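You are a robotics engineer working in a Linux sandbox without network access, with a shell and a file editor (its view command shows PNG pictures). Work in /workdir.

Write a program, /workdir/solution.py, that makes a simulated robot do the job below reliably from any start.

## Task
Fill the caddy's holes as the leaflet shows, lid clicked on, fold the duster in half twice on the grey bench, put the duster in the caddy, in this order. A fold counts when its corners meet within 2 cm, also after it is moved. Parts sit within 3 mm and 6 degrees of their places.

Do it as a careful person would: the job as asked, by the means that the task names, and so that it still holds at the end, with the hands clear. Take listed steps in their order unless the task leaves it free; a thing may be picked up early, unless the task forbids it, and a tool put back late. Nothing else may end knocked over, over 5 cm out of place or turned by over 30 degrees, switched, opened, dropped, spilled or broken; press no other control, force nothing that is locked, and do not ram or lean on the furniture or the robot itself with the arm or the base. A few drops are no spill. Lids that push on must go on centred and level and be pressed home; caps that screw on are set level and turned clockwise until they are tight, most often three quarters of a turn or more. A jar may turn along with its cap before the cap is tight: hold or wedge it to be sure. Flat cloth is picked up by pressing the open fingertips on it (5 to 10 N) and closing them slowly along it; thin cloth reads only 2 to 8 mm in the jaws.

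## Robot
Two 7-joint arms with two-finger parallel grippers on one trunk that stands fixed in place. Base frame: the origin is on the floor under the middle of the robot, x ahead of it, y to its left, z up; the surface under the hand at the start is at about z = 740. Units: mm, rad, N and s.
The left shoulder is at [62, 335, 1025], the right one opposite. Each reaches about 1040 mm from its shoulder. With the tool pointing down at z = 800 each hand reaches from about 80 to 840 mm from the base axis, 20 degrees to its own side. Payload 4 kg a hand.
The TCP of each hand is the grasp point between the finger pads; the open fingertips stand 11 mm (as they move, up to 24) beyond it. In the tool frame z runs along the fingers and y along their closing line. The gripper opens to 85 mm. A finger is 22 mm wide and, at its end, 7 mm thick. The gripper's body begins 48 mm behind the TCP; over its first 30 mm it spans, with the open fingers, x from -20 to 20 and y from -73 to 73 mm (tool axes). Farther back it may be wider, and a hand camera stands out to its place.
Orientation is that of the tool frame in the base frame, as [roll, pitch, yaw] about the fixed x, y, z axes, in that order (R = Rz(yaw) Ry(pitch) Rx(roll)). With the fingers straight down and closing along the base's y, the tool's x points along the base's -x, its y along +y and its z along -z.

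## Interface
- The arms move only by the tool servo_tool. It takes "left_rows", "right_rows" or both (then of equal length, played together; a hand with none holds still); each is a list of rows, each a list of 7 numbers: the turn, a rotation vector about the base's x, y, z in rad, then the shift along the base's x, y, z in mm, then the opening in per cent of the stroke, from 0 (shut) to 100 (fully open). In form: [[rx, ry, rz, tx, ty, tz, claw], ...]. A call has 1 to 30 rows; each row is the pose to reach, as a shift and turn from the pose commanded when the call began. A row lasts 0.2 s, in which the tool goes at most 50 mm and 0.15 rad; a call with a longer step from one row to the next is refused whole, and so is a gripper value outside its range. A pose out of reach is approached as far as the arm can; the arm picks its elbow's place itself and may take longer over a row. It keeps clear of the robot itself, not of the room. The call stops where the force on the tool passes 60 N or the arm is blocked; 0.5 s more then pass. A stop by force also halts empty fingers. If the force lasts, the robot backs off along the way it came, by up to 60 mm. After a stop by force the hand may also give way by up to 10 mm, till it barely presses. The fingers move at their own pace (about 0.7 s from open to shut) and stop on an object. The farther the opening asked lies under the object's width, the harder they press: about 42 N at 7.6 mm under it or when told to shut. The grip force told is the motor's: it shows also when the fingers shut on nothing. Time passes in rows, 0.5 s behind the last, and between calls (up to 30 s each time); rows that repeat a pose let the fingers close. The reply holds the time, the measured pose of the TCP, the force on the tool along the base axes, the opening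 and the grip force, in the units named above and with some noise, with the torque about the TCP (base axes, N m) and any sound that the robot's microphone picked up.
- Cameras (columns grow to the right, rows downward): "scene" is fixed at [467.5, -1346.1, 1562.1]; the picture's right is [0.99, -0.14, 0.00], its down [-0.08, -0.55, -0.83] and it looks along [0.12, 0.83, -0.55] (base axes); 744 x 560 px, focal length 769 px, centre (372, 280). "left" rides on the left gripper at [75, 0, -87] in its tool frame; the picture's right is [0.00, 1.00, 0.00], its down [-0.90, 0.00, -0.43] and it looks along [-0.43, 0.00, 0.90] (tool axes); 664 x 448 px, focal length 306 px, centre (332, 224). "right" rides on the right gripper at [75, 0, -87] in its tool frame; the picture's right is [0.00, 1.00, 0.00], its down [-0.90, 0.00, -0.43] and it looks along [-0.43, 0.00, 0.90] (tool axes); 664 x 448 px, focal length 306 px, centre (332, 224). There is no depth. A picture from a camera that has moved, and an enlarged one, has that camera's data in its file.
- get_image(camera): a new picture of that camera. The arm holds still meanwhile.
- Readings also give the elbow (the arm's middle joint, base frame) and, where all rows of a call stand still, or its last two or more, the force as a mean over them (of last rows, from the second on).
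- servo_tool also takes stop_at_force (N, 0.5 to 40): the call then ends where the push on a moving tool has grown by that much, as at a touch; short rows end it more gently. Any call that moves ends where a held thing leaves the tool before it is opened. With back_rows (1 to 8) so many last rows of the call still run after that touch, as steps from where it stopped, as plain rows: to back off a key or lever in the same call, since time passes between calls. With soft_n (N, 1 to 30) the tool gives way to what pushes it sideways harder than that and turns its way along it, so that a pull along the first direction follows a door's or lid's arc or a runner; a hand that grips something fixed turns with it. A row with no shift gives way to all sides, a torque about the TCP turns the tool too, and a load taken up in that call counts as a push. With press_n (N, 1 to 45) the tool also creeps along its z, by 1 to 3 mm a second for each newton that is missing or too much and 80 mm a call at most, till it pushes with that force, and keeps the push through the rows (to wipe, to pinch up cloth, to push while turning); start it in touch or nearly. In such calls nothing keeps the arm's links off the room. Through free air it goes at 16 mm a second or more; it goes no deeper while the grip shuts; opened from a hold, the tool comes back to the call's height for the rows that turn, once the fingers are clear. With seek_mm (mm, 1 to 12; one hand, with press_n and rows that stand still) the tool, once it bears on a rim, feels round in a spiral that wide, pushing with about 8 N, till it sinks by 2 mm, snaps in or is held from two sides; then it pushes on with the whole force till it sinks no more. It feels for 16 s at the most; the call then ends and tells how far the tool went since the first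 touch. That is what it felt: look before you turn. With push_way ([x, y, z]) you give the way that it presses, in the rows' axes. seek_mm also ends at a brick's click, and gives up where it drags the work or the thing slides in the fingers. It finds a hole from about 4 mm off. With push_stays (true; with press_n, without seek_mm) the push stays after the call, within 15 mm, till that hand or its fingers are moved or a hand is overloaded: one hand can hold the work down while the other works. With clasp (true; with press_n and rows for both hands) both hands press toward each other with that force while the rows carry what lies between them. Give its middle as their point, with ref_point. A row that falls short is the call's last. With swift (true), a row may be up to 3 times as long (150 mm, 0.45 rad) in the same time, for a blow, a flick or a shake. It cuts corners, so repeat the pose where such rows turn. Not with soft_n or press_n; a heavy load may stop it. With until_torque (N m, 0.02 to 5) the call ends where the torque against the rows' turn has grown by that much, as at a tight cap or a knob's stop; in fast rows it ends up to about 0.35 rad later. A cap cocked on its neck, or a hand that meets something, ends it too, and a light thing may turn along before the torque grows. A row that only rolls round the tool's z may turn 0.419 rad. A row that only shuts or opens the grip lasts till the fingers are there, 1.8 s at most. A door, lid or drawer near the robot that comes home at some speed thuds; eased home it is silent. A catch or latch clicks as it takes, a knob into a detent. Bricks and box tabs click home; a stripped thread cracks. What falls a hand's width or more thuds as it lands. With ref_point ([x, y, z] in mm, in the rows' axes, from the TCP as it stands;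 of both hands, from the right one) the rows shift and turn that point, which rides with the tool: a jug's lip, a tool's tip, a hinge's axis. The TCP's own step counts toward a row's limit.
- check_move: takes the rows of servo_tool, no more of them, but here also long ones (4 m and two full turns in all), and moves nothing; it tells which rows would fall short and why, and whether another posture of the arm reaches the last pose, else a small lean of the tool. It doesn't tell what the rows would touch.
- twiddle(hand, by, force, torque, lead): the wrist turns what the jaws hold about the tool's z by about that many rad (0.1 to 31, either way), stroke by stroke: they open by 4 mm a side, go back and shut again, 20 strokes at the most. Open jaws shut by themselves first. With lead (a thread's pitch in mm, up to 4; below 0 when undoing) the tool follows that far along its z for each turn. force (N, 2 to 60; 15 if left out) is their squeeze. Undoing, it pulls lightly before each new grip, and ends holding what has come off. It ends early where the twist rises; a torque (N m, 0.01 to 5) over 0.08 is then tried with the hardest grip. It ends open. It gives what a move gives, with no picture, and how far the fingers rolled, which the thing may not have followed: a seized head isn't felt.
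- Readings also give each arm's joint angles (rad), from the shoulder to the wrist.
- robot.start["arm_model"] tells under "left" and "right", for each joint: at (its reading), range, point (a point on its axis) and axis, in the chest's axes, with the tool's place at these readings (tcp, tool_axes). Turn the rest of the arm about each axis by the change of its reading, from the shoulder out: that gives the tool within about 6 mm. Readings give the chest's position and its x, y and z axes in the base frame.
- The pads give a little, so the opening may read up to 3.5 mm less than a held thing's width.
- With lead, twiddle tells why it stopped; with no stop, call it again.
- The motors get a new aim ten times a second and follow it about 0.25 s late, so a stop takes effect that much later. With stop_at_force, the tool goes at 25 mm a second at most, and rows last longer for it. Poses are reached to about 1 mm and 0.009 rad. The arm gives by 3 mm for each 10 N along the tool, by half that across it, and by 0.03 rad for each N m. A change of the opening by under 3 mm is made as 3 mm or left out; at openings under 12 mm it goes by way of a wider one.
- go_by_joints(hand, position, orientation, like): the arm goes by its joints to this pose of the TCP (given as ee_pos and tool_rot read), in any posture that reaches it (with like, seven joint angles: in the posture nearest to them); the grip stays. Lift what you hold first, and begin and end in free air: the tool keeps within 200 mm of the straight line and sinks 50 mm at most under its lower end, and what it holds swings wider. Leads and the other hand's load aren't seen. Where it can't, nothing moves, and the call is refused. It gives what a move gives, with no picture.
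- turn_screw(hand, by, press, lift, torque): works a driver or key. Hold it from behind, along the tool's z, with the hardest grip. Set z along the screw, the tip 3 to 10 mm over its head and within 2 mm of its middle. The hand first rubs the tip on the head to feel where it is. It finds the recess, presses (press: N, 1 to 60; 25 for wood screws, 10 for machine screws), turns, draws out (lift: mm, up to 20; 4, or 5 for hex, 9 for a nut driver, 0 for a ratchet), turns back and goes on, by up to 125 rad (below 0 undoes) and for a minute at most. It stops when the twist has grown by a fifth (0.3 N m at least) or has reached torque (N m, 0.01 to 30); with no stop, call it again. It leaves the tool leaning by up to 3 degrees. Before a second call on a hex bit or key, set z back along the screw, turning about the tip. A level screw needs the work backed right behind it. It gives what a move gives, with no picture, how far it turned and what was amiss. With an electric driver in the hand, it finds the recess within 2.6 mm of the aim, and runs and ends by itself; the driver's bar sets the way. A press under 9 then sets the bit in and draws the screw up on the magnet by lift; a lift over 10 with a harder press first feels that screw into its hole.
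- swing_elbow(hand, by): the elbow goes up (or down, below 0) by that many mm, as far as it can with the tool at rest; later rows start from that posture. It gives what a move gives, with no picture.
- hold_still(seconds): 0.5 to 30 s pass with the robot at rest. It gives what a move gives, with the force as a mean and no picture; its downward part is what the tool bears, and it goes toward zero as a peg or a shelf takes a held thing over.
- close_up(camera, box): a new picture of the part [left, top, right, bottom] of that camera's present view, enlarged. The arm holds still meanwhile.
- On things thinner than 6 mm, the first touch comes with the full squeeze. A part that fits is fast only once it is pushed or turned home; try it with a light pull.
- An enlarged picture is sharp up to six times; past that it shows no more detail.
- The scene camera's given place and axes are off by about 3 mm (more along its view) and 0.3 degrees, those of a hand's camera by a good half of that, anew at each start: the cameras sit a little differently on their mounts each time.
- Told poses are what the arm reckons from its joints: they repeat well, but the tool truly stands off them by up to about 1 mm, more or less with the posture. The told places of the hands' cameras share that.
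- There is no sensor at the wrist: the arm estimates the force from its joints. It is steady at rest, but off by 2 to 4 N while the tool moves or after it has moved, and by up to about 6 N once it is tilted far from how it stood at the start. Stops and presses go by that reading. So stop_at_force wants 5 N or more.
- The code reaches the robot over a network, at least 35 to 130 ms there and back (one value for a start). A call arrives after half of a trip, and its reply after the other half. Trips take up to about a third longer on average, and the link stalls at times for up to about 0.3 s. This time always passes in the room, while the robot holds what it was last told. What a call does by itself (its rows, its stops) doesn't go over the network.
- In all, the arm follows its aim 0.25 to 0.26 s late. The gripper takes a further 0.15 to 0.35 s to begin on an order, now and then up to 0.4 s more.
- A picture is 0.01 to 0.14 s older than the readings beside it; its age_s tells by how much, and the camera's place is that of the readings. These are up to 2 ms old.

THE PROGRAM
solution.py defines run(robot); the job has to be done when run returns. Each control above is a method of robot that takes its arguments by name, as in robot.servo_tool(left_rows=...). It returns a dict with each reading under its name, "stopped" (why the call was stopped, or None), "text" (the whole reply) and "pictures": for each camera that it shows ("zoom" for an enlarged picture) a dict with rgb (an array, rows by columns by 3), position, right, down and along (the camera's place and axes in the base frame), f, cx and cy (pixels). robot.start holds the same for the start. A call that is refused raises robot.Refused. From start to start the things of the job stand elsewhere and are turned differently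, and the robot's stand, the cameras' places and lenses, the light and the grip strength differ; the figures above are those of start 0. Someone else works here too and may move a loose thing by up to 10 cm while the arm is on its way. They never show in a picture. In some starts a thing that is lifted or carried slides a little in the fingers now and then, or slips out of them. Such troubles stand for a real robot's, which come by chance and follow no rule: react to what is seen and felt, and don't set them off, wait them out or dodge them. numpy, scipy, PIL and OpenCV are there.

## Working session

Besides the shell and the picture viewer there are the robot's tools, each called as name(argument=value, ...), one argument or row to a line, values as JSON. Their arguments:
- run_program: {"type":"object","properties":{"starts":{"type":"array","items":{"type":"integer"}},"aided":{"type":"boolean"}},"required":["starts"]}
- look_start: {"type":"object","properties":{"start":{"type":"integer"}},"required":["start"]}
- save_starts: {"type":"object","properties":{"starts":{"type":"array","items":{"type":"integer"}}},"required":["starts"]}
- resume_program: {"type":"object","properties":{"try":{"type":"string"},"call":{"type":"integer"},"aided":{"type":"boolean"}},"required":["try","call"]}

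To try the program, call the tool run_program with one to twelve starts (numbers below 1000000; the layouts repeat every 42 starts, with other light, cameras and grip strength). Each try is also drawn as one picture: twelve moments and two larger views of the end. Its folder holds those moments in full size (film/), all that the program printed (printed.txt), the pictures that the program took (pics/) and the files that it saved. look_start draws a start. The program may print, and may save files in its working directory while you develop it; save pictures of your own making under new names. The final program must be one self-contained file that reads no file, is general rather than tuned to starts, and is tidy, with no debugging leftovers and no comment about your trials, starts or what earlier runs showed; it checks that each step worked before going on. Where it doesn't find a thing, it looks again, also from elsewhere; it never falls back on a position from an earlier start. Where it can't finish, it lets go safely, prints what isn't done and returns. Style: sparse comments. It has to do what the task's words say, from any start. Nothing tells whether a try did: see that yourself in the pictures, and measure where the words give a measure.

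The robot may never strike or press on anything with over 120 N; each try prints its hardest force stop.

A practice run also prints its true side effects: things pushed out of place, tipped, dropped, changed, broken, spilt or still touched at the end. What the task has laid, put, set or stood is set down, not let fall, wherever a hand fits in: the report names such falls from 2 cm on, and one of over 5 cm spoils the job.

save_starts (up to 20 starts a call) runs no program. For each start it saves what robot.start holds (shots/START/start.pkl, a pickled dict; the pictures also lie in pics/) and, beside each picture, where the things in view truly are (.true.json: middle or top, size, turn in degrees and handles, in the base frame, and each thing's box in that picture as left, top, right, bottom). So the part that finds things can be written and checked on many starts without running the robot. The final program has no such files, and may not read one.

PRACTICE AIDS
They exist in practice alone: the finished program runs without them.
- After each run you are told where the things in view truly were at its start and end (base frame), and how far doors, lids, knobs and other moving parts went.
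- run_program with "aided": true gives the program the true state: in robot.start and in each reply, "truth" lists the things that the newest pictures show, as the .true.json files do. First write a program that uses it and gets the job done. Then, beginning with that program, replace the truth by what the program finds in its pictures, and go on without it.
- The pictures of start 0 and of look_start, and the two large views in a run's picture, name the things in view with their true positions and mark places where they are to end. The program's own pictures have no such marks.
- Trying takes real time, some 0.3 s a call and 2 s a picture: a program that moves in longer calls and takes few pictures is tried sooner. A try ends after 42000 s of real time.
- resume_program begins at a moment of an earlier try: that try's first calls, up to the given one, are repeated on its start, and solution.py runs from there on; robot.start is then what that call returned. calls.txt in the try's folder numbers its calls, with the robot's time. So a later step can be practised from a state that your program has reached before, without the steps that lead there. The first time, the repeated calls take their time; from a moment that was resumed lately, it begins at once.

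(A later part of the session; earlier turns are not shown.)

```bash
cd /workdir && cat src/h_duster.py
```

```text
OPENING = 62.0
MOST_EARS = 12
Pass = collections.namedtuple("Pass", "cost spots start goal")


class Duster:
    """Spreads the duster, folds it and puts it away. An edge is a frame whose yaw points off the cloth."""

    def __init__(self, place):
        self.place, self.rig, self.hands = place, place.rig, Hands(place)
        self.middle = place.heap.mean(0) if len(place.heap) else place.bench[:2] - [150, 0]
        place.heap = place.heap[:0]
        self.folds = self.scoops = self.setbacks = self.ears = 0
        self.tried, self.released, self.balked = [], [], []
        self.hold, self.open_way = {}, 0.0
        self.brink = Brink(self.hands)
        self.square = np.array([max(self.brink.x + 30, 290) + HALF, self.brink.wide.y, 0.0])
        self.far_edge = ahead(self.square, HALF - 32)

    def lookout(self, hand, point):
        options = []
        for back, height in itertools.product(np.arange(-120, 500, 40), (440, 380)):
            camera = at(point + [-30, 170 * SIDE[hand]], BENCH_Z + height)
            camera[:2] -= back * unit((camera - SHOULDER[hand])[:2])
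            sight = unit(at(point, BENCH_Z) - camera)
            axes = turn(np.cross(-UP, sight)) @ tool_axes(bearing(camera - SHOULDER[hand]) / 2, 0.2)
            pos = camera - axes @ CAMERA_AT
            options.append((abs(back) / 100 - height / 100 + 30 * max(strain(hand, pos, axes) - 0.7, 0), pos, axes))
        return cheapest(options)[1:]

    def seek(self):
        place = self.place
        for middle in [place.bench[:2] + [x, y] for x in (-200, 20) for y in (0, 380, -380)]:
            with contextlib.suppress(Failed):
                return Outline([place.overlook(middle)], middle)
        raise Failed("the duster was not found")

    def level(self):
        return float(self.place.ground(self.middle)) + CLOTH_Z - BENCH_Z

    def look(self):
        """The duster's outline in two wide views and in two close ones."""
        for _ in range(3):
            aim = self.middle
            self.hands.go({hand: self.lookout(hand, aim) for hand in HANDS}, STROKE)
            try:
                outline = Outline([self.place.picture(hand) for hand in HANDS], aim)
            except Failed:
                outline = self.seek()
            self.middle = outline.middle
            if outline.whole and norm(outline.middle - aim) < 70 or norm(outline.middle - aim) < 20:
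                break
        self.brink.sight_rim(outline.views)
        radius, z = np.linalg.norm(outline.points - self.middle, axis=1).max() + 15, self.level()
        close = Outline([self.rig.peer(hand, at(self.middle, z), radius) for hand in HANDS], self.middle, z)
        outline.close_views = close.views
        cnote(self, "LOOK %d area %.2f" % (self.folds, close.area / CLOTH ** 2))
        return outline, close

    def doubt(self, tip):
        return tip.doubt + 0.7 * sum(norm(tip.point - spot) < 55 for spot in self.tried)

    def passes(self, cost, first, second):
        """The ways to lay the duster out from pinches at two spots."""
        for hands, flip in ((HANDS[::-1], 0), (HANDS, math.pi)):
            start = at((first + second) / 2, wrap(bearing(second - first) - math.pi / 2 + flip))
            if abs(start[2]) < 1.9:
                yield Pass(cost + 0.1 * start[2] ** 2, dict(zip(hands, (first, second))), start, self.far_edge)

    def corner_pairs(self, outline, tips):
        """Passes that take the duster by what may be neighbouring corners."""
        for first, second in itertools.permutations(tips, 2):
            chord = norm(second.point - first.point)
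            edge = at((first.point + second.point) / 2, bearing(second.point - first.point) - math.pi / 2)
            beyond = into(edge, outline.points)[0]
            if chord < 160 or beyond.max() > 30 - beyond.min():
                continue
            skew = abs(wrap(first.outward - edge[2] + math.pi / 4)) + abs(wrap(second.outward - edge[2] - math.pi / 4))
            again = sum(any(norm(tip.point - spot) < 80 for spot in self.released[::10]) for tip in (first, second))
            cost = self.doubt(first) + self.doubt(second) + 0.4 * skew + max(0, 280 - chord) / 22 + beyond.max() / 50
            cost += 4 * (chord > CLOTH + 15) + 7 * (again == 2) + 2.5 * again * (outline.area > 0.52 * CLOTH ** 2)
            yield from self.passes(cost, corner_spot(first, edge[2]), corner_spot(second, edge[2]))

    def hem_pairs(self, outline, tips):
        """Passes that take the duster at two places of a straight stretch of its hem."""
        grips = []
        for hem in outline.hems():
            if all(norm(hem.point - spot) > 60 for spot in self.released):
                crowded = sum(max(0, 62 - norm(hem.point - tip.point)) / 25 for tip in tips)
                grips.append((self.doubt(hem) + crowded, hem, ahead(at(hem.point, hem.outward), -RIDGE) + QUARTER))
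        for tip in tips:
            thick = max(outline.spill(tip.index + 30 * side) for side in (1, -1))
            again = any(norm(tip.point - spot) < 80 for spot in self.released)
            grips.append((self.doubt(tip) + 0.2 * max(0, thick - 2.5) + 2 * again, tip, None))
        found = []
        for (doubt, first, one), (more, second, other) in itertools.permutations(grips, 2):
            corners = (one is None) + (other is None)
            if corners < 2 and outline.is_straight(first, second):
                outward = bearing(second.point - first.point) - math.pi / 2
                one, other = (corner_spot(tip, outward) if spot is None else spot for tip, spot in ((first, one), (second, other)))
                span = norm((other - one)[:2])
                if span > 150:
                    between = outline.crease(ahead(at((one + other) / 2, outward), 8), 16, span)
                    cost = doubt + more + 0.5 * between + max(0, 260 - span) / 80 + 2.5 * (corners == 0 and outline.area < 0.5 * CLOTH ** 2)
                    found += self.passes(cost, one, other)
        return sorted(found, key=lambda one: one.cost)[:24]

    def choose(self, passes, weight=0.25):
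        """The cheapest of these passes that the hands can make, with its plan in place of its spots."""
        best, self.hands.opening = Pass(math.inf, None, None, None), OPENING
        for one in sorted(passes, key=lambda one: one.cost):
            if one.cost < best.cost:
                effort, plan = self.hands.plan(one.spots, {hand: moved(spot, one.start, one.goal) for hand, spot in one.spots.items()})
                balks = sum(norm(one.spots[hand][:2] - spot[:2]) < 45 for hand, spot in self.balked if hand in one.spots)
                best = cheapest([best, one._replace(cost=one.cost + weight * effort + balks, spots=plan)])
        return best

    def take(self, chosen):
        """Pinches the duster up; two hands draw together a little as they do."""
        hands, plan = self.hands, chosen.spots
        if plan is None:
            raise Failed("no hand gets at the duster")
        note("PASS", "".join(h[0] for h in plan), chosen.cost, 0, [tipinfo(self.rig, s[0]) for s in plan.values()], "|", chosen.start, chosen.goal)
        self.tried = self.tried[-4:] + [spot[:2] for spot, _ in plan.values()]
        self.balked += [(hand, spot) for hand, (spot, _) in plan.items()]
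        hands.go(hands.over(plan, 70), hands.opening)
        middle = np.mean([spot[:2] for spot, _ in plan.values()], 0)
        hands.pinch(plan, {hand: 6 * unit(middle - spot[:2]) for hand, (spot, _) in plan.items()})
        cnote(self, "lifted")
        self.balked, self.hold = [], {}
        for hand in hands.shut():
            roll = self.rig.roll(hand) + chosen.goal[2] - chosen.start[2]
            self.hold[hand] = moved(hands.spot(hand), chosen.start, np.zeros(3)) - (roll - np.clip(roll, -2.4, 2.4)) * UP

    def stops(self, frame, *steps):
        """The stops for the held edge at these distances ahead of a frame and heights."""
        return [(height, {hand: moved(spot, np.zeros(3), ahead(frame, by)) for hand, spot in self.hold.items()}) for by, height in steps]

    def hoist(self, start, goal, top, first=1.0):
        """Lifts the held cloth clear and brings it to the goal, turning it nearer to there where room is short."""
        shares = (0, first), (0.25, 1), (0.5, 1), (0.75, 1), (1, 1)
        turns = [start + at(shift, 0) for shift in ((0, 0), (goal - start) / 2, self.square - start, goal - start)]
        self.hands.sweep([[self.stops(one + t * (goal - one), (0, share * top))[0] for t, share in shares] for one in turns])

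    def trails(self, edge, span, *steps):
        """Lists of stops for the held edge with the hands so far apart, or else aside and closer."""
        line = self.hold["left"][:2] - self.hold["right"][:2]
        for width, aside in itertools.product((span, min(span, 260), min(span, 200)), (0, 40, -40)):
            wider = turn(edge[2] * UP) @ at((width - norm(line)) / 2 * unit(line), 0)
            for farthest in (0, -45):
                yield [(height, {hand: spot + SIDE[hand] * wider for hand, spot in spots.items()})
                       for height, spots in self.stops(edge + [0, aside, 0], *[(min(by, farthest), height) for by, height in steps])]

    def spread(self, start, goal, widest=380):
        """Hangs the held duster, takes up the slack between the hands and trails it over the bench's front edge."""
        hands, span, front = self.hands, self.hands.span(), self.brink.x - 35 - goal[0]
        with contextlib.suppress(Slipped):
            self.hoist(start, ahead(goal, -200), 335, 0.6)
            span = hands.stretch(widest)
            note("span", span)
            cnote(self, "hanging")
            hands.sweep(itertools.chain(self.trails(goal, span, (front, 330), (front, 140), (front + 170, 70)),
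                                        self.trails(goal, span, (-307, 305), (-227, 250))), 110)
        with contextlib.suppress(Slipped):
            hands.sweep(self.trails(goal, span, (-22, 45), (0, 32)), 100)
        self.middle, self.tried, self.released = self.square[:2], [], []

    def diagonal(self, hand):
        return ahead(at(self.square, SIDE[hand] * math.pi / 4), 200)

    def trail_alone(self, hand):
        """Hangs the duster from one hand and trails it along a diagonal of its place."""
        spot, goal = self.hands.spot(hand), self.diagonal(hand)
        self.hold = {hand: (spot[2] - goal[2]) * UP}
        self.place.park(OTHER[hand])
        self.hoist(at((spot[:2] + self.middle) / 2, goal[2]), ahead(goal, -370), 415)
        self.hands.sweep([self.stops(goal, (-370, 395), (-22 - back, 45), (-back, 32)) for back in (0, 40, 80)], 110)
        self.middle, self.tried, self.released = self.square[:2], [], []

    def set_down(self, hands):
        ends = [self.hands.tip(hand)[:2] for hand in hands] + list(self.released[:1])
        self.released = np.linspace(ends[0], ends[-1], 11)
        self.hands.release(hands, FORWARD, 10)

    def regrips(self, outline, hand):
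        """Passes in which a hand takes a corner that has trailed freely, while the other hand keeps its hold."""
        kept = self.hands.spot(OTHER[hand])
        for tip in outline.tips():
            line, spot = tip.point - kept[:2], diagonal_spot(tip)
            start = at((spot + kept) / 2, wrap(bearing(SIDE[hand] * (spot - kept)) - math.pi / 2))
            if norm(line) > 170 and line[0] < -90 and abs(start[2]) < 1.9:
                cost = tip.doubt + max(250 - norm(line), norm(line) - 295, 0) / 50 + max(0, abs(wrap(tip.outward - math.pi)) - 0.9)
                yield Pass(cost, {hand: spot}, start, self.far_edge)

    def hand_over_hand(self, chosen, keeper):
        """Makes a pass, and more of them with one hand keeping its hold, until the duster's near edge lies straight."""
        self.take(chosen)
        for passes_left in range(6, -1, -1):
            free, alone = OTHER[keeper], len(self.hands.shut()) == 1
            if alone:
                dev_say("L")
                self.trail_alone(keeper)
            else:
                self.spread(at((chosen.start[:2] + self.middle) / 2, chosen.start[2]), chosen.goal)
                keeper, free = (keeper, free) if self.rig.width(keeper) > 0.5 else (free, keeper)
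                self.set_down([free])
            self.hands.check_hold([keeper])
            self.hands.go({free: self.lookout(free, self.middle)}, STROKE)
            outline = Outline([self.place.picture(free)], self.middle)
            dev_glance(self, outline, free)
            chosen, self.middle = self.choose(self.regrips(outline, free)), outline.middle
            if not passes_left or self.near_corners(outline) or alone and chosen.spots is None:
                break
            if alone or chosen.cost < 4:
                self.take(chosen)
                keeper = free
        self.set_down([keeper])

    def lay_out(self, outline, known=()):
        """Takes the duster up with both hands where that promises most, and spreads it."""
        tips, chosen = outline.tips(), self.choose(self.corner_pairs(outline, known))
        if chosen.spots is None:
            chosen = self.choose([*self.corner_pairs(outline, tips), *self.hem_pairs(outline, tips)])
            dev_passes(self, outline, chosen)
        if chosen.cost > 14:
            return self.fetch(tips)
        doubts = {hand: min(tip.doubt + norm(tip.point - spot[:2]) / 20 for tip in tips) for hand, (spot, _) in chosen.spots.items()}
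        self.hand_over_hand(chosen, min(HANDS, key=doubts.get))

    def single_passes(self, tips):
        for tip, hand in itertools.product(tips, HANDS):
            goal = self.diagonal(hand)
            for more, spot in [(0, diagonal_spot(tip))] + [(0.5, corner_spot(tip, tip.outward + side)) for side in (-1, 1)]:
                yield Pass(self.doubt(tip) + more, {hand: spot}, at(spot, goal[2]), goal)

    def fetch(self, tips):
        """Takes the duster up by one of these corners, and spreads it."""
        chosen = self.choose(self.single_passes(tips))
        self.hand_over_hand(chosen, min(chosen.spots or HANDS))

    def near_corners(self, outline):
        """The corners of an edge that lies straight and flat along the bench's front, if there is one."""
        for left, right in itertools.permutations(outline.tips(), 2):
            line = left.point - right.point
            skew = abs(wrap(left.outward - bearing(line) - math.pi / 4)) + abs(wrap(right.outward - bearing(line) - 3 * math.pi / 4))
            if abs(wrap(bearing(line) - math.pi / 2)) < 0.35 and -14 < norm(line) - CLOTH < 11 and skew < 0.6:
                note("near edge", norm(line), left.doubt, right.doubt, skew, tipinfo(self.rig, left.point), tipinfo(self.rig, right.point))
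                if max(left.doubt, right.doubt) < 2.2 and norm((left.point + right.point) / 2 - ahead(self.square, -HALF)[:2]) < 120:
                    return {"left": left.point, "right": right.point}
        return None

    def near_ears(self, outline):
        """The turned-in corners at the near edge, if the duster lies open."""
        left, right = (outline.points[np.argmax(outline.points @ [-1, SIDE[hand]])] for hand in HANDS)
        edge, length = at((left + right) / 2, bearing(left - right) + math.pi / 2), norm(left - right)
        lies_open = outline.area > 0.55 * CLOTH ** 2 and -55 < length - CLOTH < 11 and abs(outline.depth(edge)) < 25
        return list(outline.dog_ears(corners_of(edge, length))) if lies_open and self.ears <= MOST_EARS else []

    def open_out(self, wide, close):
        """Folds the duster if it lies ready for that, or else frees a corner of it or lays it out anew."""
        near, ears = self.near_corners(wide) if self.scoops < 3 else None, self.near_ears(close)
        self.scoops, self.ears = self.scoops + 1 if near and not ears else 0, self.ears + bool(ears)
        if ears and self.ears % 3 and ears[0][0] > self.brink.x + 15:
            dev_say("N")
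            self.hands.nip(ahead(ears[0], 4 * (self.ears % 3) - 13) + QUARTER)
        elif self.scoops:
            self.fold(near)
        else:
            self.lay_out(wide)

    def side_edges(self):
        """Places for the open edge of the doubled duster that leave one end of it to the bench's front, with their costs."""
        brink = self.brink
        for back, aside, yaw, side, flip in itertools.product((15, 60), (-60, 0, 60, 120), (-0.25, 0, 0.25), (1, -1), (1, -1)):
            strip = ahead(np.array([brink.x + back + 100 * abs(yaw), brink.narrow.y + aside, yaw]), HALF)
            edge = ahead(strip + [0, 0, side * math.pi / 2], HALF / 2)
            held = at(edge, yaw + flip * side * math.pi / 2)
            room = self.place.room_on_bench(out_of(edge, lattice(np.linspace(-HALF, 65, 4), np.linspace(-HALF, HALF, 5)))).min()
            cost = back / 200 + abs(aside) / 200 + 3 * abs(yaw) + (max(0, 14 - room) / 14) ** 2
            for height, spots in self.stops(held, (55 * flip, CLOTH - 6), (-190 * flip, 180), (0, 20)) if cost < 4 else ():
                poses = {hand: carrying(hand, spot, height) for hand, spot in spots.items()}
                cost += sum(effort / 2 + max(0, 10 - self.place.clearance(posed_arm(hand, *pose, 26))) / 4 for hand, (effort, pose) in poses.items())
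            yield cost + 9 * (room < -14), edge, held, flip

    def fold(self, corners):
        """Hangs the duster by its near corners, trails the lower half onto the bench and lays the held corners on the others."""
        hands, brink = self.hands, self.brink
        brink.face_to_face()
        self.middle, self.released = np.array([brink.x + 130, brink.wide.y]), []
        brink.take_edge(corners, 200)
        start = at((hands.tip("left") + hands.tip("right")) / 2, 0)
        self.hold = {hand: np.array([0, hands.span() / 2, -math.pi / 2]) * SIDE[hand] for hand in HANDS}
        edge, held, flip = cheapest(self.side_edges())[1:]
        note("X fold", edge, flip)
        self.hoist(ahead(start, 60), ahead(held, 55 * flip), CLOTH + 19)
        cnote(self, "hang")
        steps = (55, CLOTH - 6), (25, CLOTH - 56), (-130, 200), (-182, 180), (-170, 132)
        hands.sweep([self.stops(held, *[(by * flip, height) for by, height in steps])], 90)
        self.middle, forward = ahead(edge, -HALF / 2)[:2], way(edge[2])
        cnote(self, "trailed")
        ends, ears = [], []
        for hand, corner in zip(HANDS[::-flip], corners_of(edge, CLOTH)):
            outline = brink.sight(hand, corner, CLOTH_Z, 90)
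            ends.append(outline.corner(corner, 60))
            ears += outline.dog_ears([corner])
        note("far", *ends, norm(ends[1] - ends[0]))
        if ears and self.ears <= MOST_EARS:
            dev_say("EAR")
            self.ears += 3 - self.ears % 3
            self.spread(ahead(held, -170 * flip), ahead(self.square, HALF + 10), hands.span())
            return self.set_down(HANDS)
        held = at(np.mean(ends, 0), held[2] + wrap(bearing(ends[1] - ends[0]) - math.pi / 2 - edge[2]))
        steps = (-105, 108), (-55, 58), (-DEPTH - 3, 9)
        hands.sweep([self.stops(held, *[(by * flip, height) for by, height in steps])], 70, -0.3 * forward)
        self.folds, self.open_way, self.ears = 1, edge[2], 0
        dev_held(hands)
        hands.release(HANDS, forward, DEPTH)

    def fold_again(self, corners, length):
        open_side = nearer_hand(way(self.open_way))
        with self.brink.side_by_side():
            self.middle = np.array([self.brink.x + 110, self.brink.narrow.y])
            self.brink.take_edge(corners, length, OTHER[open_side])
            self.brink.lay_on(length, open_side)
            self.folds, self.open_way = 2, SIDE[open_side] * math.pi / 4

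    def tray_routes(self, stands):
        """Ways to trail the hanging packet over a wall into the tray, as (cost, stand, direction, poses)."""
        tray = out_of(self.place.caddy, TRAY_MIDDLE)
        steps = [(-190, 270, 0), (-190, 228, 0), (-140, 200, 0), (-60, 125, -0.1), (35, 50, -0.3), (102 - CORNER_DEPTH, 18, -0.4)]
        for stand, quarter, face in itertools.product(stands, (0.5, 1.5, 2.5, 3.5), (0, math.pi)):
            cost, hand, _, slant = stand
            upright = turn(face * UP) @ leaning(-SIDE[hand] * math.pi / 2, (0, slant))
            yaw, poses = self.place.caddy[2] + quarter * math.pi / 2, []
            for forward, height, wanted in steps:
                tip, options = at(tray + forward * way(yaw), CADDY_FLOOR + height), []
                for tilt in np.arange(-0.5, 0.51, 0.1):
                    axes = turn(yaw * UP) @ rolled(upright, tilt)
                    pos = tip - fingertip(2) * axes[:, 2]
                    effort = max(strain(hand, pos + at(more * way(yaw), more), axes) for more in (0, 35))
                    options.append((abs(tilt - wanted) + 2 * effort ** 6, pos, axes))
                more, *pose = cheapest(options)
                cost += more / 2 + max(0, 12 - self.place.clearance(posed_arm(hand, *pose, 26))) / 3
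                poses.append(tuple(pose))
            hem = out_of(at(tray, yaw), lattice((-210,), (-80, 0, 80), (TRAY_TOP + 10, TRAY_TOP + 150)))
            cost += max(0, 15 - self.place.leaflet_distance(hem).min()) / 5
            yield cost + 4.5 * (face == 0) + 3 * (quarter < 2), stand, way(yaw), poses

    def stow(self, corner):
        """Takes the folded duster by its open corner and lays it in the tray."""
        place, brink, rig = self.place, self.brink, self.rig
        place.seek_caddy()
        stand, direction, poses = cheapest(self.tray_routes([cheapest(brink.corner_stands(hand)) for hand in HANDS]))[1:]
        hand, y, slant = stand[1:]
        note("X stow", hand, slant, direction, poses[0][1][:2, 1] @ direction, y, stand[0], wrap(bearing(direction) - place.caddy[2]))
        brink.present(corner, y)
        self.middle, self.open_way = np.array([brink.x + 80, y]), math.pi
        cnote(self, "drawn")
        brink.take_corner(hand, y, slant)
        self.folds = 0
        cnote(self, "hang")
        zoom_scene(rig, self.hands.tip(hand) - 90 * UP, 130)
        below = (self.hands.tip(hand) + lattice((0,), (-50, 0, 50), (-170, -110, -50)) - rig.pos(hand)) @ rig.axes(hand)
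        for _ in range(3):
            place.travel(hand, *poses[0], load=np.c_[below, np.full(len(below), 25)])
            planned = place.caddy
            if not place.find_caddy([place.picture(hand)]):
                place.find_caddy([place.picture("scene")])
            if norm((place.caddy - planned)[:2]) < 6:
                break
            direction, poses = cheapest(self.tray_routes([stand]))[2:]
        self.middle = out_of(place.caddy, TRAY_MIDDLE)
        rig.follow({hand: poses[1:]}, speed=70)
        zoom_scene(rig, at(self.middle, 760), 130)
        self.hands.release([hand], direction, CORNER_DEPTH - 10, 10)
        self.folds, self.open_way = 2, bearing(direction)
        place.unwind(hand)

    def corners_meet(self, corner):
        """Looks closely, and twice if in doubt, whether the layers' corners lie together."""
        z, aim, gaps = self.level(), ahead(corner, -17), []
        for slant in (0.55, 0.25):
            with contextlib.suppress(Failed):
                self.place.overlook(aim, 230, slant=-slant * way(corner[2]))
            gaps.append(corner_gap(self.rig.peer(nearer_hand(aim), at(aim, z), 55), corner, z))
            dev_gap(self, corner, z, gaps[-1])
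            if np.mean(gaps) < 19:
                return True
        return False

    def is_neat(self, outline, size, corners):
        """Whether the duster has the shape that its folds should give it, with its corners together."""
        if self.folds == 0 or np.abs(size - 1.025 * np.array([CLOTH / self.folds, HALF])).max() > 9.5:
            return False
        return outline.area > 0.915 * size.prod() and all(map(self.corners_meet, corners))

    def unfold(self, outline, loose, in_tray):
        """Opens the duster again by its top layer, pinching well inside the loose corners."""
        inner = [Tip(ahead(corner, -28)[:2], corner[2], 1.0, 0) for corner in loose if self.folds and outline.depth(ahead(corner, -50)) > 10]
        self.folds, self.tried, self.released = 0, self.tried if self.folds == 0 else [], []
        if in_tray or len(inner) == len(loose) == 1:
            self.fetch(inner + [tip._replace(doubt=tip.doubt + 2) for tip in outline.tips()])
        else:
            self.lay_out(outline, inner)

    def advance(self):
        """Looks at the duster and takes it one step on, or back if the last one went wrong; tells whether it is put away."""
        wide, close = self.look()
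        frame, size = close.box(0.0)
        in_tray = self.place.ground(frame) != BENCH_Z
        corners = [at(out_of(frame, size / 2 * signs), frame[2] + bearing(signs)) for signs in lattice((-1, 1), (-1, 1))]
        loose = sorted(corners, key=lambda corner: abs(wrap(corner[2] - self.open_way)))[:3 - self.folds]
        dev_neat(self, close, frame, size)
        if self.folds == 0 and not in_tray:
            self.open_out(wide, close)
        elif self.setbacks > 4 or not self.is_neat(close, size, loose):
            note("NOT NEAT")
            self.unfold(wide, loose, in_tray)
        elif self.folds == 1:
            near = corners_of(ahead(frame + [0, 0, math.pi], size[0] / 2), size[1])
            self.fold_again({hand: close.corner(corner, 60) for hand, corner in zip(HANDS, near)}, size[0])
        elif not in_tray:
            self.stow(at(close.corner(loose[0], 40), loose[0][2]))
        else:
            return True
        return False

    def put_away(self):
        for _ in range(100):
            try:
                if self.advance():
                    return
                self.setbacks = 0
            except Failed as trouble:
                print(f"{trouble}; trying again")
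                dev_trouble(self, trouble)
                self.setbacks += 1
                self.hands.let_go(self.square[:2])
        raise Failed("the duster could not be folded and put away")
```

```bash
cd /workdir && cat src/e_outline.py src/f_cloth.py
```

```text
CLOTH = 312.0
HALF = CLOTH / 2
CLOTH_Z = BENCH_Z + 1.5
RIDGE = 39.0
Tip = collections.namedtuple("Tip", "point outward doubt index")


def contrasts(view, pixels, fine, wide):
    """How much the light changes from pixel to pixel of a grid, across and along the lines that it shows."""
    gx, gy = np.gradient(cv2.GaussianBlur(sample(view.log[..., 1], pixels), (0, 0), fine))
    xx, xy, yy = (cv2.GaussianBlur(product, (0, 0), wide) for product in (gx * gx, gx * gy, gy * gy))
    return [np.sqrt(np.maximum(xx + yy + sign * np.hypot(xx - yy, 2 * xy), 0) / 2) for sign in (1, -1)]


def corner_gap(view, corner, z):
    """How far apart the corners of the layers lie that a close view shows round a corner (x, y, outward)."""
    steps = np.arange(-30, 60, 0.25)
    pixels = view.project(out_of(corner + [0, 0, 0.75 * math.pi], lattice(steps, steps, [z]))).reshape(len(steps), -1, 2)
    cloth = cv2.GaussianBlur(sample(view.yellow().astype(np.float32), pixels), (0, 0), 2) > 0.5
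    if cloth.mean() < 0.1:
        return math.inf
    strong, weak = contrasts(view, pixels, 0.7, 3)
    marks = ndimage.label(strong - weak > 1.5 * np.median(weak[cloth]) + 0.0005)[0]
    hems = (marks > 0) & (np.bincount(marks.ravel())[marks] > 20)
    fields = ndimage.label(ndimage.distance_transform_edt(cloth & ~hems) > 12)[0]
    top = steps[np.argwhere(fields == np.bincount(fields[fields > 0], minlength=1).argmax())]
    points, fullness = steps[np.argwhere(cloth)], cv2.GaussianBlur(cloth.astype(np.float32), (0, 0), 9)[cloth]
    foremost, *beside = [np.argmin(points @ way(angle)) for angle in (0.785, 0.25, 1.32)]
    tips = np.array([top[top.sum(1).argmin()] - 4, points[foremost]] + [points[i] for i in beside if fullness[i] < 0.41])
    return np.linalg.norm(tips[:, None] - tips, axis=2).max()


class Outline:
    """The duster's outline on the bench: anticlockwise points 2 mm apart round what all views show as yellow."""

    def __init__(self, views, middle, z=CLOTH_Z, least=3000):
        steps = np.arange(-380, 380.0)
        places = at(middle, z) + np.dstack([*np.meshgrid(steps, steps), np.zeros((len(steps),) * 2)])
        pixels = [view.project(places).astype(np.float32) for view in views]
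        seen = np.array([cv2.remap(view.open, p, None, cv2.INTER_LINEAR) > 0.99 for view, p in zip(views, pixels)])
        self.masks = [view.yellow().astype(np.float32) for view in views]
        yellow = np.array([cv2.remap(mask, p, None, cv2.INTER_LINEAR) for mask, p in zip(self.masks, pixels)])
        cover = cv2.GaussianBlur(np.where(seen, yellow, 1).min(0) * seen.any(0), (0, 0), 1.5) > 0.5
        contours = cv2.findContours(cover.astype(np.uint8), cv2.RETR_EXTERNAL, cv2.CHAIN_APPROX_NONE)[0]
        if not contours or max(map(cv2.contourArea, contours)) < least:
            raise Failed("the duster is not in sight")
        columns, rows = max(contours, key=cv2.contourArea)[::-1, 0].T
        self.views = self.close_views = views
        self.whole = ndimage.minimum_filter(seen.any(0), 9, mode="constant")[rows, columns].all()
        rough = ndimage.gaussian_filter1d(places[rows, columns, :2], 1.5, axis=0, mode="wrap")
        run = np.r_[0, np.cumsum(np.linalg.norm(np.diff(rough, axis=0), axis=1))]
        self.points = np.stack([np.interp(np.arange(0, run[-1], 2), run, axis) for axis in rough.T], 1)
        moments = cv2.moments(self.points.astype(np.float32))
        self.area = moments["m00"]
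        self.middle = np.array([moments["m10"], moments["m01"]]) / self.area

    def arm(self, index, first, last):
        """A point, the direction and the roughness of the stretch from first to last millimetre after a point."""
        some = self.points.take(index + np.arange(first // 2, last // 2, np.sign(last - first)), 0, mode="wrap")
        _, spread, directions = np.linalg.svd(some - some.mean(0), full_matrices=False)
        return some.mean(0), directions[0] * np.sign(directions[0] @ (some[-1] - some[0])), spread[1] / math.sqrt(len(some))

    def spill(self, index):
        """How far the views show the cloth beyond the outline round a point: little where its edge lies on the bench."""
        near = self.points.take(index + np.arange(-30, 31), 0, mode="wrap")
        fringe = near[:, None] - across(np.gradient(near, axis=0).T).T[:, None] * np.arange(0.5, 8, 0.5)[:, None]
        fringe = np.dstack([fringe, np.full(fringe.shape[:2], CLOTH_Z)])
        return sum(sample(mask, view.project(fringe)).sum(1).mean() for mask, view in zip(self.masks, self.views))

    def crease(self, frame, length=36, width=62):
        """0 where the cloth is smooth round a place, up to 2 where a fold or an edge runs there."""
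        steps = [np.arange(-size / 2, size / 2, 0.5) for size in (length, width)]
        places = out_of(frame, lattice(*steps, [CLOTH_Z])).reshape(len(steps[0]), -1, 3)
        found = [contrasts(view, view.project(places), 1.4, 4) for view in self.close_views]
        return np.interp(np.mean([np.sqrt(strong ** 2 - weak ** 2).max() for strong, weak in found]), (0.008, 0.02, 0.06), (0, 1.3, 2))

    def tip(self, index):
        """A point of the outline, with the doubt that it is a flat corner: about 1 for a sure one, 3 for an even chance."""
        point, angles = self.points[index], []
        for reach in (100, 44):
            (_, back, rough), (_, ahead, rougher) = self.arm(index, -4, -reach), self.arm(index, 4, reach)
            angles.append(((bearing(back) - bearing(ahead)) % (2 * math.pi), max(rough, rougher)))
        (wide, roughness), (angle, _) = angles
        outward = bearing(-back - ahead)
        fan = [at(point - r * way(outward + a * angle), CLOTH_Z) for r in range(14, 60, 4) for a in np.linspace(-0.35, 0.35, 7)]
        doubt = 0.8 * abs(wide - math.pi / 2) + 0.3 * abs(angle - math.pi / 2) + 0.2 * roughness
        shading = np.mean([sample(cv2.GaussianBlur(view.tones[..., 2], (0, 0), 1.2), view.project(fan)).std() for view in self.views])
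        return Tip(point, outward, doubt + 0.25 * self.spill(index) + 9 * min(shading, 0.2), index)

    def hems(self):
        """Points on straight stretches of the outline, with the doubt that they are on a flat single edge."""
        for index in range(0, len(self.points), 8):
            if self.arm(index, -44, 44)[2] < 2.5:
                point, along, roughness = self.arm(index, -30, 30)
                outward = bearing(along) - math.pi / 2
                crease = self.crease(at(point - RIDGE * way(outward), bearing(along)))
                yield Tip(point, outward, 0.6 + 0.3 * roughness + 0.25 * self.spill(index) + crease, index)

    def is_straight(self, first, second):
        """Whether the outline runs straight from one of its points on to another."""
        between = np.roll(self.points, -first.index, 0)[:(second.index - first.index) % len(self.points)] - first.point
        chord = second.point - first.point
        return len(between) < 0.56 * norm(chord) and np.abs(between @ across(unit(chord))).max(initial=0) < 4 + norm(chord) / 22

    def depth(self, point):
        return cv2.pointPolygonTest(self.points.astype(np.float32), tuple(map(float, point[:2])), True)

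    def tips(self):
        before, after = (np.roll(self.points, k, 0) - self.points for k in (9, -9))
        angles = (np.arctan2(*before.T[::-1]) - np.arctan2(*after.T[::-1])) % (2 * math.pi)
        return [self.tip(i) for i in np.flatnonzero((angles < 2.5) & (angles == ndimage.minimum_filter1d(angles, 21, mode="wrap")))]

    def corner(self, near, within):
        """The point that stands out most round a corner of about this place and direction."""
        close = np.linalg.norm(self.points - near[:2], axis=1) < within + 25
        point = self.points[np.argmax(np.where(close, self.points @ way(near[2]), -math.inf))]
        if norm(point - near[:2]) > within:
            raise Failed("the duster's corner is not where it should be")
        return point

    def dog_ears(self, corners):
        """The middles of the blunt ends of those corners whose tips are turned in."""
        for near in corners:
            corner = at(self.corner(near, 60), near[2])
            along, side = into(corner, self.points)
            side = side[(np.abs(along) < 9) & (np.abs(side) < 45)]
            note("breadth", np.ptp(side))
            if np.ptp(side) > 31:
                yield at(out_of(corner, (0, (side.min() + side.max()) / 2)), corner[2])

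    def box(self, yaw):
        """The frame, turned nearly by yaw, and the size of the tightest rectangle."""
        yaw += wrap(math.radians(cv2.minAreaRect(self.points.astype(np.float32))[2]) - yaw, math.pi / 2)
        local = np.array(into(np.array([0, 0, yaw]), self.points))
        note("box", np.ptp(local, axis=1), self.area / np.ptp(local, axis=1).prod())
        return at(out_of(np.array([0, 0, yaw]), (local.min(1) + local.max(1)) / 2), yaw), np.ptp(local, axis=1)
PRESS = {"press_n": 10, "push_way": [0, 0, -1]}


class Slipped(Failed):
    pass


def tip_pose(tip, axes, width=2.0):
    """The pose of a hand whose fingertips are at a point."""
    return tip - fingertip(width) * axes[:, 2] + (8 * abs(axes[2, 0]) + (width / 2 + 6) * abs(axes[2, 1])) * UP, axes


def gap(balls, others):
    return float((np.linalg.norm(balls[:, None, :3] - others[:, :3], axis=2) - others[:, 3] - balls[:, 3:]).min())


def posed_arm(hand, pos, axes, width, joints=None):
    joints = plain_posture(hand, pos, axes) if joints is None else joints
    return np.r_[placed(hand_balls(width), pos, axes), forearm_balls(hand, joints)]


def moved(spot, start, goal):
    """Where a spot (x, y, yaw) gets to as it rides with a frame from start to goal."""
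    return at(out_of(goal, into(start, spot)), spot[2] + goal[2] - start[2])


def ahead(frame, by):
    return frame + at(by * way(frame[2]), 0)


def corners_of(edge, length):
    """The corners at the right and at the left end of an edge."""
    return [at(out_of(edge, (0, side * length / 2)), edge[2] + side * math.pi / 4) for side in (-1, 1)]


def corner_spot(tip, edge):
    """Where to pinch a corner so that the ridge runs along the held edge."""
    side = math.copysign(math.pi / 4, wrap(tip.outward - edge))
    return at(tip.point - RIDGE * way(tip.outward - side) - 26 * way(tip.outward + side), tip.outward + side)


def diagonal_spot(tip):
    """Where to pinch a corner so that neither of its edges is folded over."""
    return at(tip.point - 50 * way(tip.outward), tip.outward + math.pi / 2)


def carrying(hand, spot, height, tilt=0.0):
    """The cost and the pose of the easy way nearest to a tilt to have the fingertips over a spot (x, y, heading)."""
    outward = unit(spot[:2] - SHOULDER[hand][:2])
    poses = [(abs(lean), tip_pose(at(spot, BENCH_Z + height), leaning(spot[2], tilt + lean * outward))) for lean in np.arange(-4, 12) / 10]
    return cheapest([(lean + 2 * strain(hand, *pose) ** 6, pose) for lean, pose in poses])


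def splay(spots, hand, more):
    """The lean that keeps a hand off the other one."""
    inward = spots.get(OTHER[hand], spots[hand])[:2] - spots[hand][:2]
    return unit(inward) * max(0.0, 240 - norm(inward)) / 420 + more * unit(unit(inward) - [0, SIDE[hand]])


class Hands:
    """Pinches cloth up, carries it and lets it go. A spot is x, y and the heading of a hand."""

    def __init__(self, place):
        self.place, self.rig = place, place.rig
        self.opening = 60.0

    def tip(self, hand):
        return self.rig.pos(hand) + fingertip(self.rig.width(hand)) * self.rig.axes(hand)[:, 2]

    def spot(self, hand):
        return at(self.tip(hand), split_axes(self.rig.axes(hand))[0])

    def shut(self):
        return [hand for hand in HANDS if self.rig.claw[hand] == 0]

    def fault(self, routes, width):
        """By how much the arms would miss their room or their reach on these routes."""
        rig, tracks = self.rig, {hand: [] for hand in routes}
        for legs in zip(*(rig.legs(hand, goals) for hand, goals in routes.items())):
            count = max(2 + int(length / 35 + angle / 0.25) for _, length, angle in legs)
            for hand, (pose, _, _) in zip(routes, legs):
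                tracks[hand] += map(pose, np.linspace(0, 1, count)[1:])
        arms, worst = {hand: itertools.repeat(self.place.arm_balls(hand)) for hand in HANDS}, 0.0
        for hand, poses in tracks.items():
            postures = rehearse(hand, rig.joints(hand), poses)
            arms[hand] = [posed_arm(hand, *pose, width, joints) for pose, joints in zip(poses, postures)]
            worst = max(worst, 2 - self.place.clearance(np.concatenate(arms[hand])), 60 * (max(map(joint_strain, postures)) - 1.3))
            worst > 0 and note("FAULT", hand, self.place.clearance(np.concatenate(arms[hand])), max(postures, key=joint_strain), int(np.argmax(list(map(joint_strain, postures)))), len(postures))
        min(map(gap, arms["left"], arms["right"])) < 12 and note("FAULT gap", min(map(gap, arms["left"], arms["right"])), np.argmin(list(map(gap, arms["left"], arms["right"]))), len(poses))
        return max(worst, 12 - min(map(gap, arms["left"], arms["right"])))

    def approaches(self, poses):
        """Routes for both hands to their poses: straight, or with one hand coming in last from its own side."""
        yield {hand: [pose] for hand, pose in poses.items()}
        for share, late in itertools.product((0.3, 0.7), HANDS):
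            pos, axes = poses[late]
            aside = pos + share * (PARK[late][0] - pos)
            swing = wrap(bearing(aside - SHOULDER[late]) - bearing(pos - SHOULDER[late]))
            yield {late: [(aside, turn(swing * UP) @ axes), poses[late]], OTHER[late]: [poses[OTHER[late]]] * 2}

    def go(self, poses, claw):
        """Brings empty hands to their poses; another one parks unless it holds the cloth."""
        rig, keeping = self.rig, [hand for hand in self.shut() if hand not in poses]
        for hand in keeping:
            return self.place.travel(OTHER[hand], *poses[OTHER[hand]], claw)
        poses = {**PARK, **poses}
        for allowed in (0, 6):
            for hand in HANDS:
                self.place.straighten(hand, 25 - 3 * allowed)
            routes = next((one for one in self.approaches(poses) if self.fault(one, claw) <= allowed), None)
            if routes:
                rig.follow(routes, dict.fromkeys(HANDS, claw))
                if all(rig.is_at(hand, *poses[hand]) for hand in HANDS):
                    return
            self.withdraw()
        raise Failed("the hands did not reach their places")

    def withdraw(self):
        """Takes the hands away from each other and parks them."""
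        for hand in sorted(HANDS, key=lambda hand: self.fault({hand: [PARK[hand]]}, STROKE)):
            route = {hand: [(0.6 * self.rig.pos(hand) + 0.4 * PARK[hand][0], None)]}
            if self.fault(route, self.rig.width(hand)) <= 8:
                self.rig.follow(route)
            self.place.park(hand)

    def stances(self, hand, spot, heading):
        """The ways to set a hand's fingertips on a spot, as (cost, axes, balls)."""
        found = []
        for pitch in (0, 0.1, -0.1, 0.2, -0.2, 0.4, -0.4, 0.6, -0.6, 0.8):
            pos, axes = tip_pose(at(spot, BENCH_Z), leaning(heading, pitch * way(spot[2])), self.opening)
            effort = max(strain(hand, pos, axes), strain(hand, pos + 70 * UP, axes))
            if effort < 1:
                balls = posed_arm(hand, pos, axes, self.opening)
                room = self.place.clearance(balls)
                balls[-4:, 3] += (15, 28, 35, 35)  # the elbow may sag
                if room > 4:
                    found.append((1.5 * effort ** 2 + max(2 * pitch, -5 * pitch) + max(0, 15 - room) / 6, axes, balls))
        return found

    def plan(self, spots, ends):
        """The cost and the (spot, axes) of the best pinches at these spots, or half a turn from them, that can be taken to the ends."""
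        choices = []
        for hand, spot in spots.items():
            choices.append([])
            for swing in ([0, 0, 0], [0, 0, math.pi]):
                roll = wrap(spot[2] + swing[2] - bearing(spot[:2] - SHOULDER[hand][:2]))
                last = roll + ends[hand][2] - spot[2] - wrap(bearing(ends[hand] - SHOULDER[hand]) - bearing(spot - SHOULDER[hand]))
                stances = self.stances(hand, spot, spot[2] + swing[2]) if abs(last) < 2.3 else []
                later = carrying(hand, ends[hand] + swing, 0)[0] if stances else math.inf
                if later < 2.5:
                    choices[-1] += [(cost + later + 0.2 * (abs(roll) + abs(last)), spot + swing, *rest) for cost, *rest in stances]
        for chosen in sorted(itertools.product(*choices), key=lambda some: sum(option[0] for option in some)):
            arms = [option[3] for option in chosen] + [self.place.arm_balls(hand) for hand in self.shut() if hand not in spots]
            if len(arms) == 1 or gap(*arms) > 18:
                return sum(option[0] for option in chosen), {hand: option[1:3] for hand, option in zip(spots, chosen)}
        return math.inf, None

    def over(self, plan, height):
        return {hand: tip_pose(at(spot, BENCH_Z + height), axes, self.opening) for hand, (spot, axes) in plan.items()}

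    def stroke(self, shifts, opening, rows, **options):
        """Moves the fingertips evenly along the bench while the jaws go to an opening."""
        rig = self.rig
        rig.play({hand: [(rig.pos(hand) + t * at(shift, 0), rig.axes(hand), rig.claw[hand] + t * (opening - rig.claw[hand]))
                         for t in np.minimum(np.arange(1, rows + 2) / rows, 1)] for hand, shift in shifts.items()}, **options)

    def lift(self, hands, by=70, speed=120):
        self.rig.follow({hand: [(self.rig.pos(hand) + by * UP, None)] for hand in hands}, speed=speed)

    def touch(self, plan, thickness):
        for height, speed in ((thickness + 6, 80), (thickness, 14)):
            self.rig.follow({hand: [pose] for hand, pose in self.over(plan, height).items()}, speed=speed)
        self.rig.jaws(dict.fromkeys(plan, self.opening), 1, **PRESS)

    def alight(self, spot, end, opening, thickness):
        """Presses the open fingertips of the handier hand on a spot from which they can go to an end; gives the plan."""
        self.opening = opening
        plan = cheapest([self.plan({hand: spot}, {hand: end}) for hand in HANDS])[1]
        if plan is None:
            raise Failed("no hand gets at the duster")
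        self.go(self.over(plan, 70), opening)
        self.touch(plan, thickness)
        return plan

    def nip(self, spot):
        """Shuts the jaws on a turned-in corner, which makes it spring out."""
        plan = self.alight(spot, spot, 44.0, 2)
        self.stroke(dict.fromkeys(plan, (0, 0)), 0, 11, **PRESS)
        self.lift(plan, 10)
        self.rig.jaws(dict.fromkeys(plan, 40), 3)
        self.lift(plan, 100)

    def pinch(self, plan, shifts):
        """Presses the open fingertips on their spots, shuts them along the bench and lifts what they have gathered."""
        rig = self.rig
        self.touch(plan, 1)
        self.stroke(shifts, 0, 11, **PRESS)
        for _ in range(2):
            stuck = {hand: rig.width(hand) for hand in plan if rig.width(hand) > 20}
            if stuck:
                rig.claw.update(stuck)
                rig.jaws(dict.fromkeys(stuck, 0), 7, **PRESS)
        note("shut", [rig.width(h) for h in plan])
        self.lift(plan, 40, 60)
        note("pinched", [rig.width(h) for h in plan], [round(float(rig.axes(h)[2, 0]), 1) for h in plan])
        self.check_hold(plan)

    def check_hold(self, hands):
        if min(map(self.rig.width, hands)) < 0.5:
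            raise Slipped("the duster is not in the jaws")

    def sweep(self, choices, speed=130, tilt=0.0):
        """Carries the cloth through the first list of stops that the arms have room for; a stop is a height and spots."""
        for stops, more in itertools.product(choices, (0, 0.15, 0.3, 0.5)):
            routes = {hand: [carrying(hand, spots[hand], height, tilt + splay(spots, hand, more))[1] for height, spots in stops]
                      for hand in stops[0][1]}
            if self.fault(routes, 2) <= 10 * more:
                break
        else:
            raise Failed("the arms have no room to carry the duster")
        try:
            self.rig.reach(routes, speed=speed)
        finally:
            self.check_hold(routes)

    def release(self, hands, direction, depth, rise=4):
        """Lets a held edge slide off the leading fingers and wipes it down with the others."""
        steps = (0, 0), (0, 0), (0, 1), (3, 4), (depth + 15, rise), (depth + 20, 80)
        routes = {hand: [(self.rig.pos(hand) + at(forward * direction, up), None) for forward, up in steps] for hand in hands}
        self.rig.follow(routes, dict.fromkeys(hands, 26), 40)

    def span(self):
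        return norm(self.tip("left") - self.tip("right"))

    def stretch(self, most):
        """Takes the hands apart in small steps until the cloth between them pulls; the first steps show the slack reading."""
        rig, span, pulls = self.rig, self.span(), []
        line, poses = unit(self.tip("left") - self.tip("right")), {hand: (rig.pos(hand), rig.axes(hand)) for hand in HANDS}
        for now in np.arange(min(span, most) - 20, most + 1, 8):
            rig.play({hand: [(pos + (now - span) / 2 * SIDE[hand] * line, axes, 0)] * 3 for hand, (pos, axes) in poses.items()})
            self.check_hold(HANDS)
            pulls.append((rig.force("right") - rig.force("left")) @ line / 2)
            if len(pulls) > 3:
                before, pull = pulls[-2:] - np.median(pulls[1:-1])
                if pull > 2.2 or min(before, pull) > 1:
                    break
        note("pulls", span, now, np.array(pulls))
        return now - 10

    def let_go(self, middle):
        """Sets down whatever the hands hold of the duster round a place."""
        rig, shut = self.rig, self.shut()
        full = [hand for hand in shut if rig.width(hand) > 0.5]
        held = np.mean([self.tip(hand) for hand in full], 0) if full else at(middle, BENCH_Z)
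        if held[2] > BENCH_Z + 60:
            for share, height in ((1, 25), (0.6, 60), (0.3, 60), (1, 200)):
                spots = {hand: self.spot(hand) + at(share * (middle - held[:2]), 0) for hand in shut}
                routes = {hand: [carrying(hand, spots[hand], h)[1] for h in (held[2] - BENCH_Z, height)] for hand in shut}
                if self.fault(routes, 50) <= 2:
                    rig.follow(routes, speed=120)
                    break
        if shut:
            rig.jaws(dict.fromkeys(shut, 50), 3)
        rig.follow({hand: [(at(rig.pos(hand), max(rig.pos(hand)[2], 870)), None)] for hand in HANDS})
```

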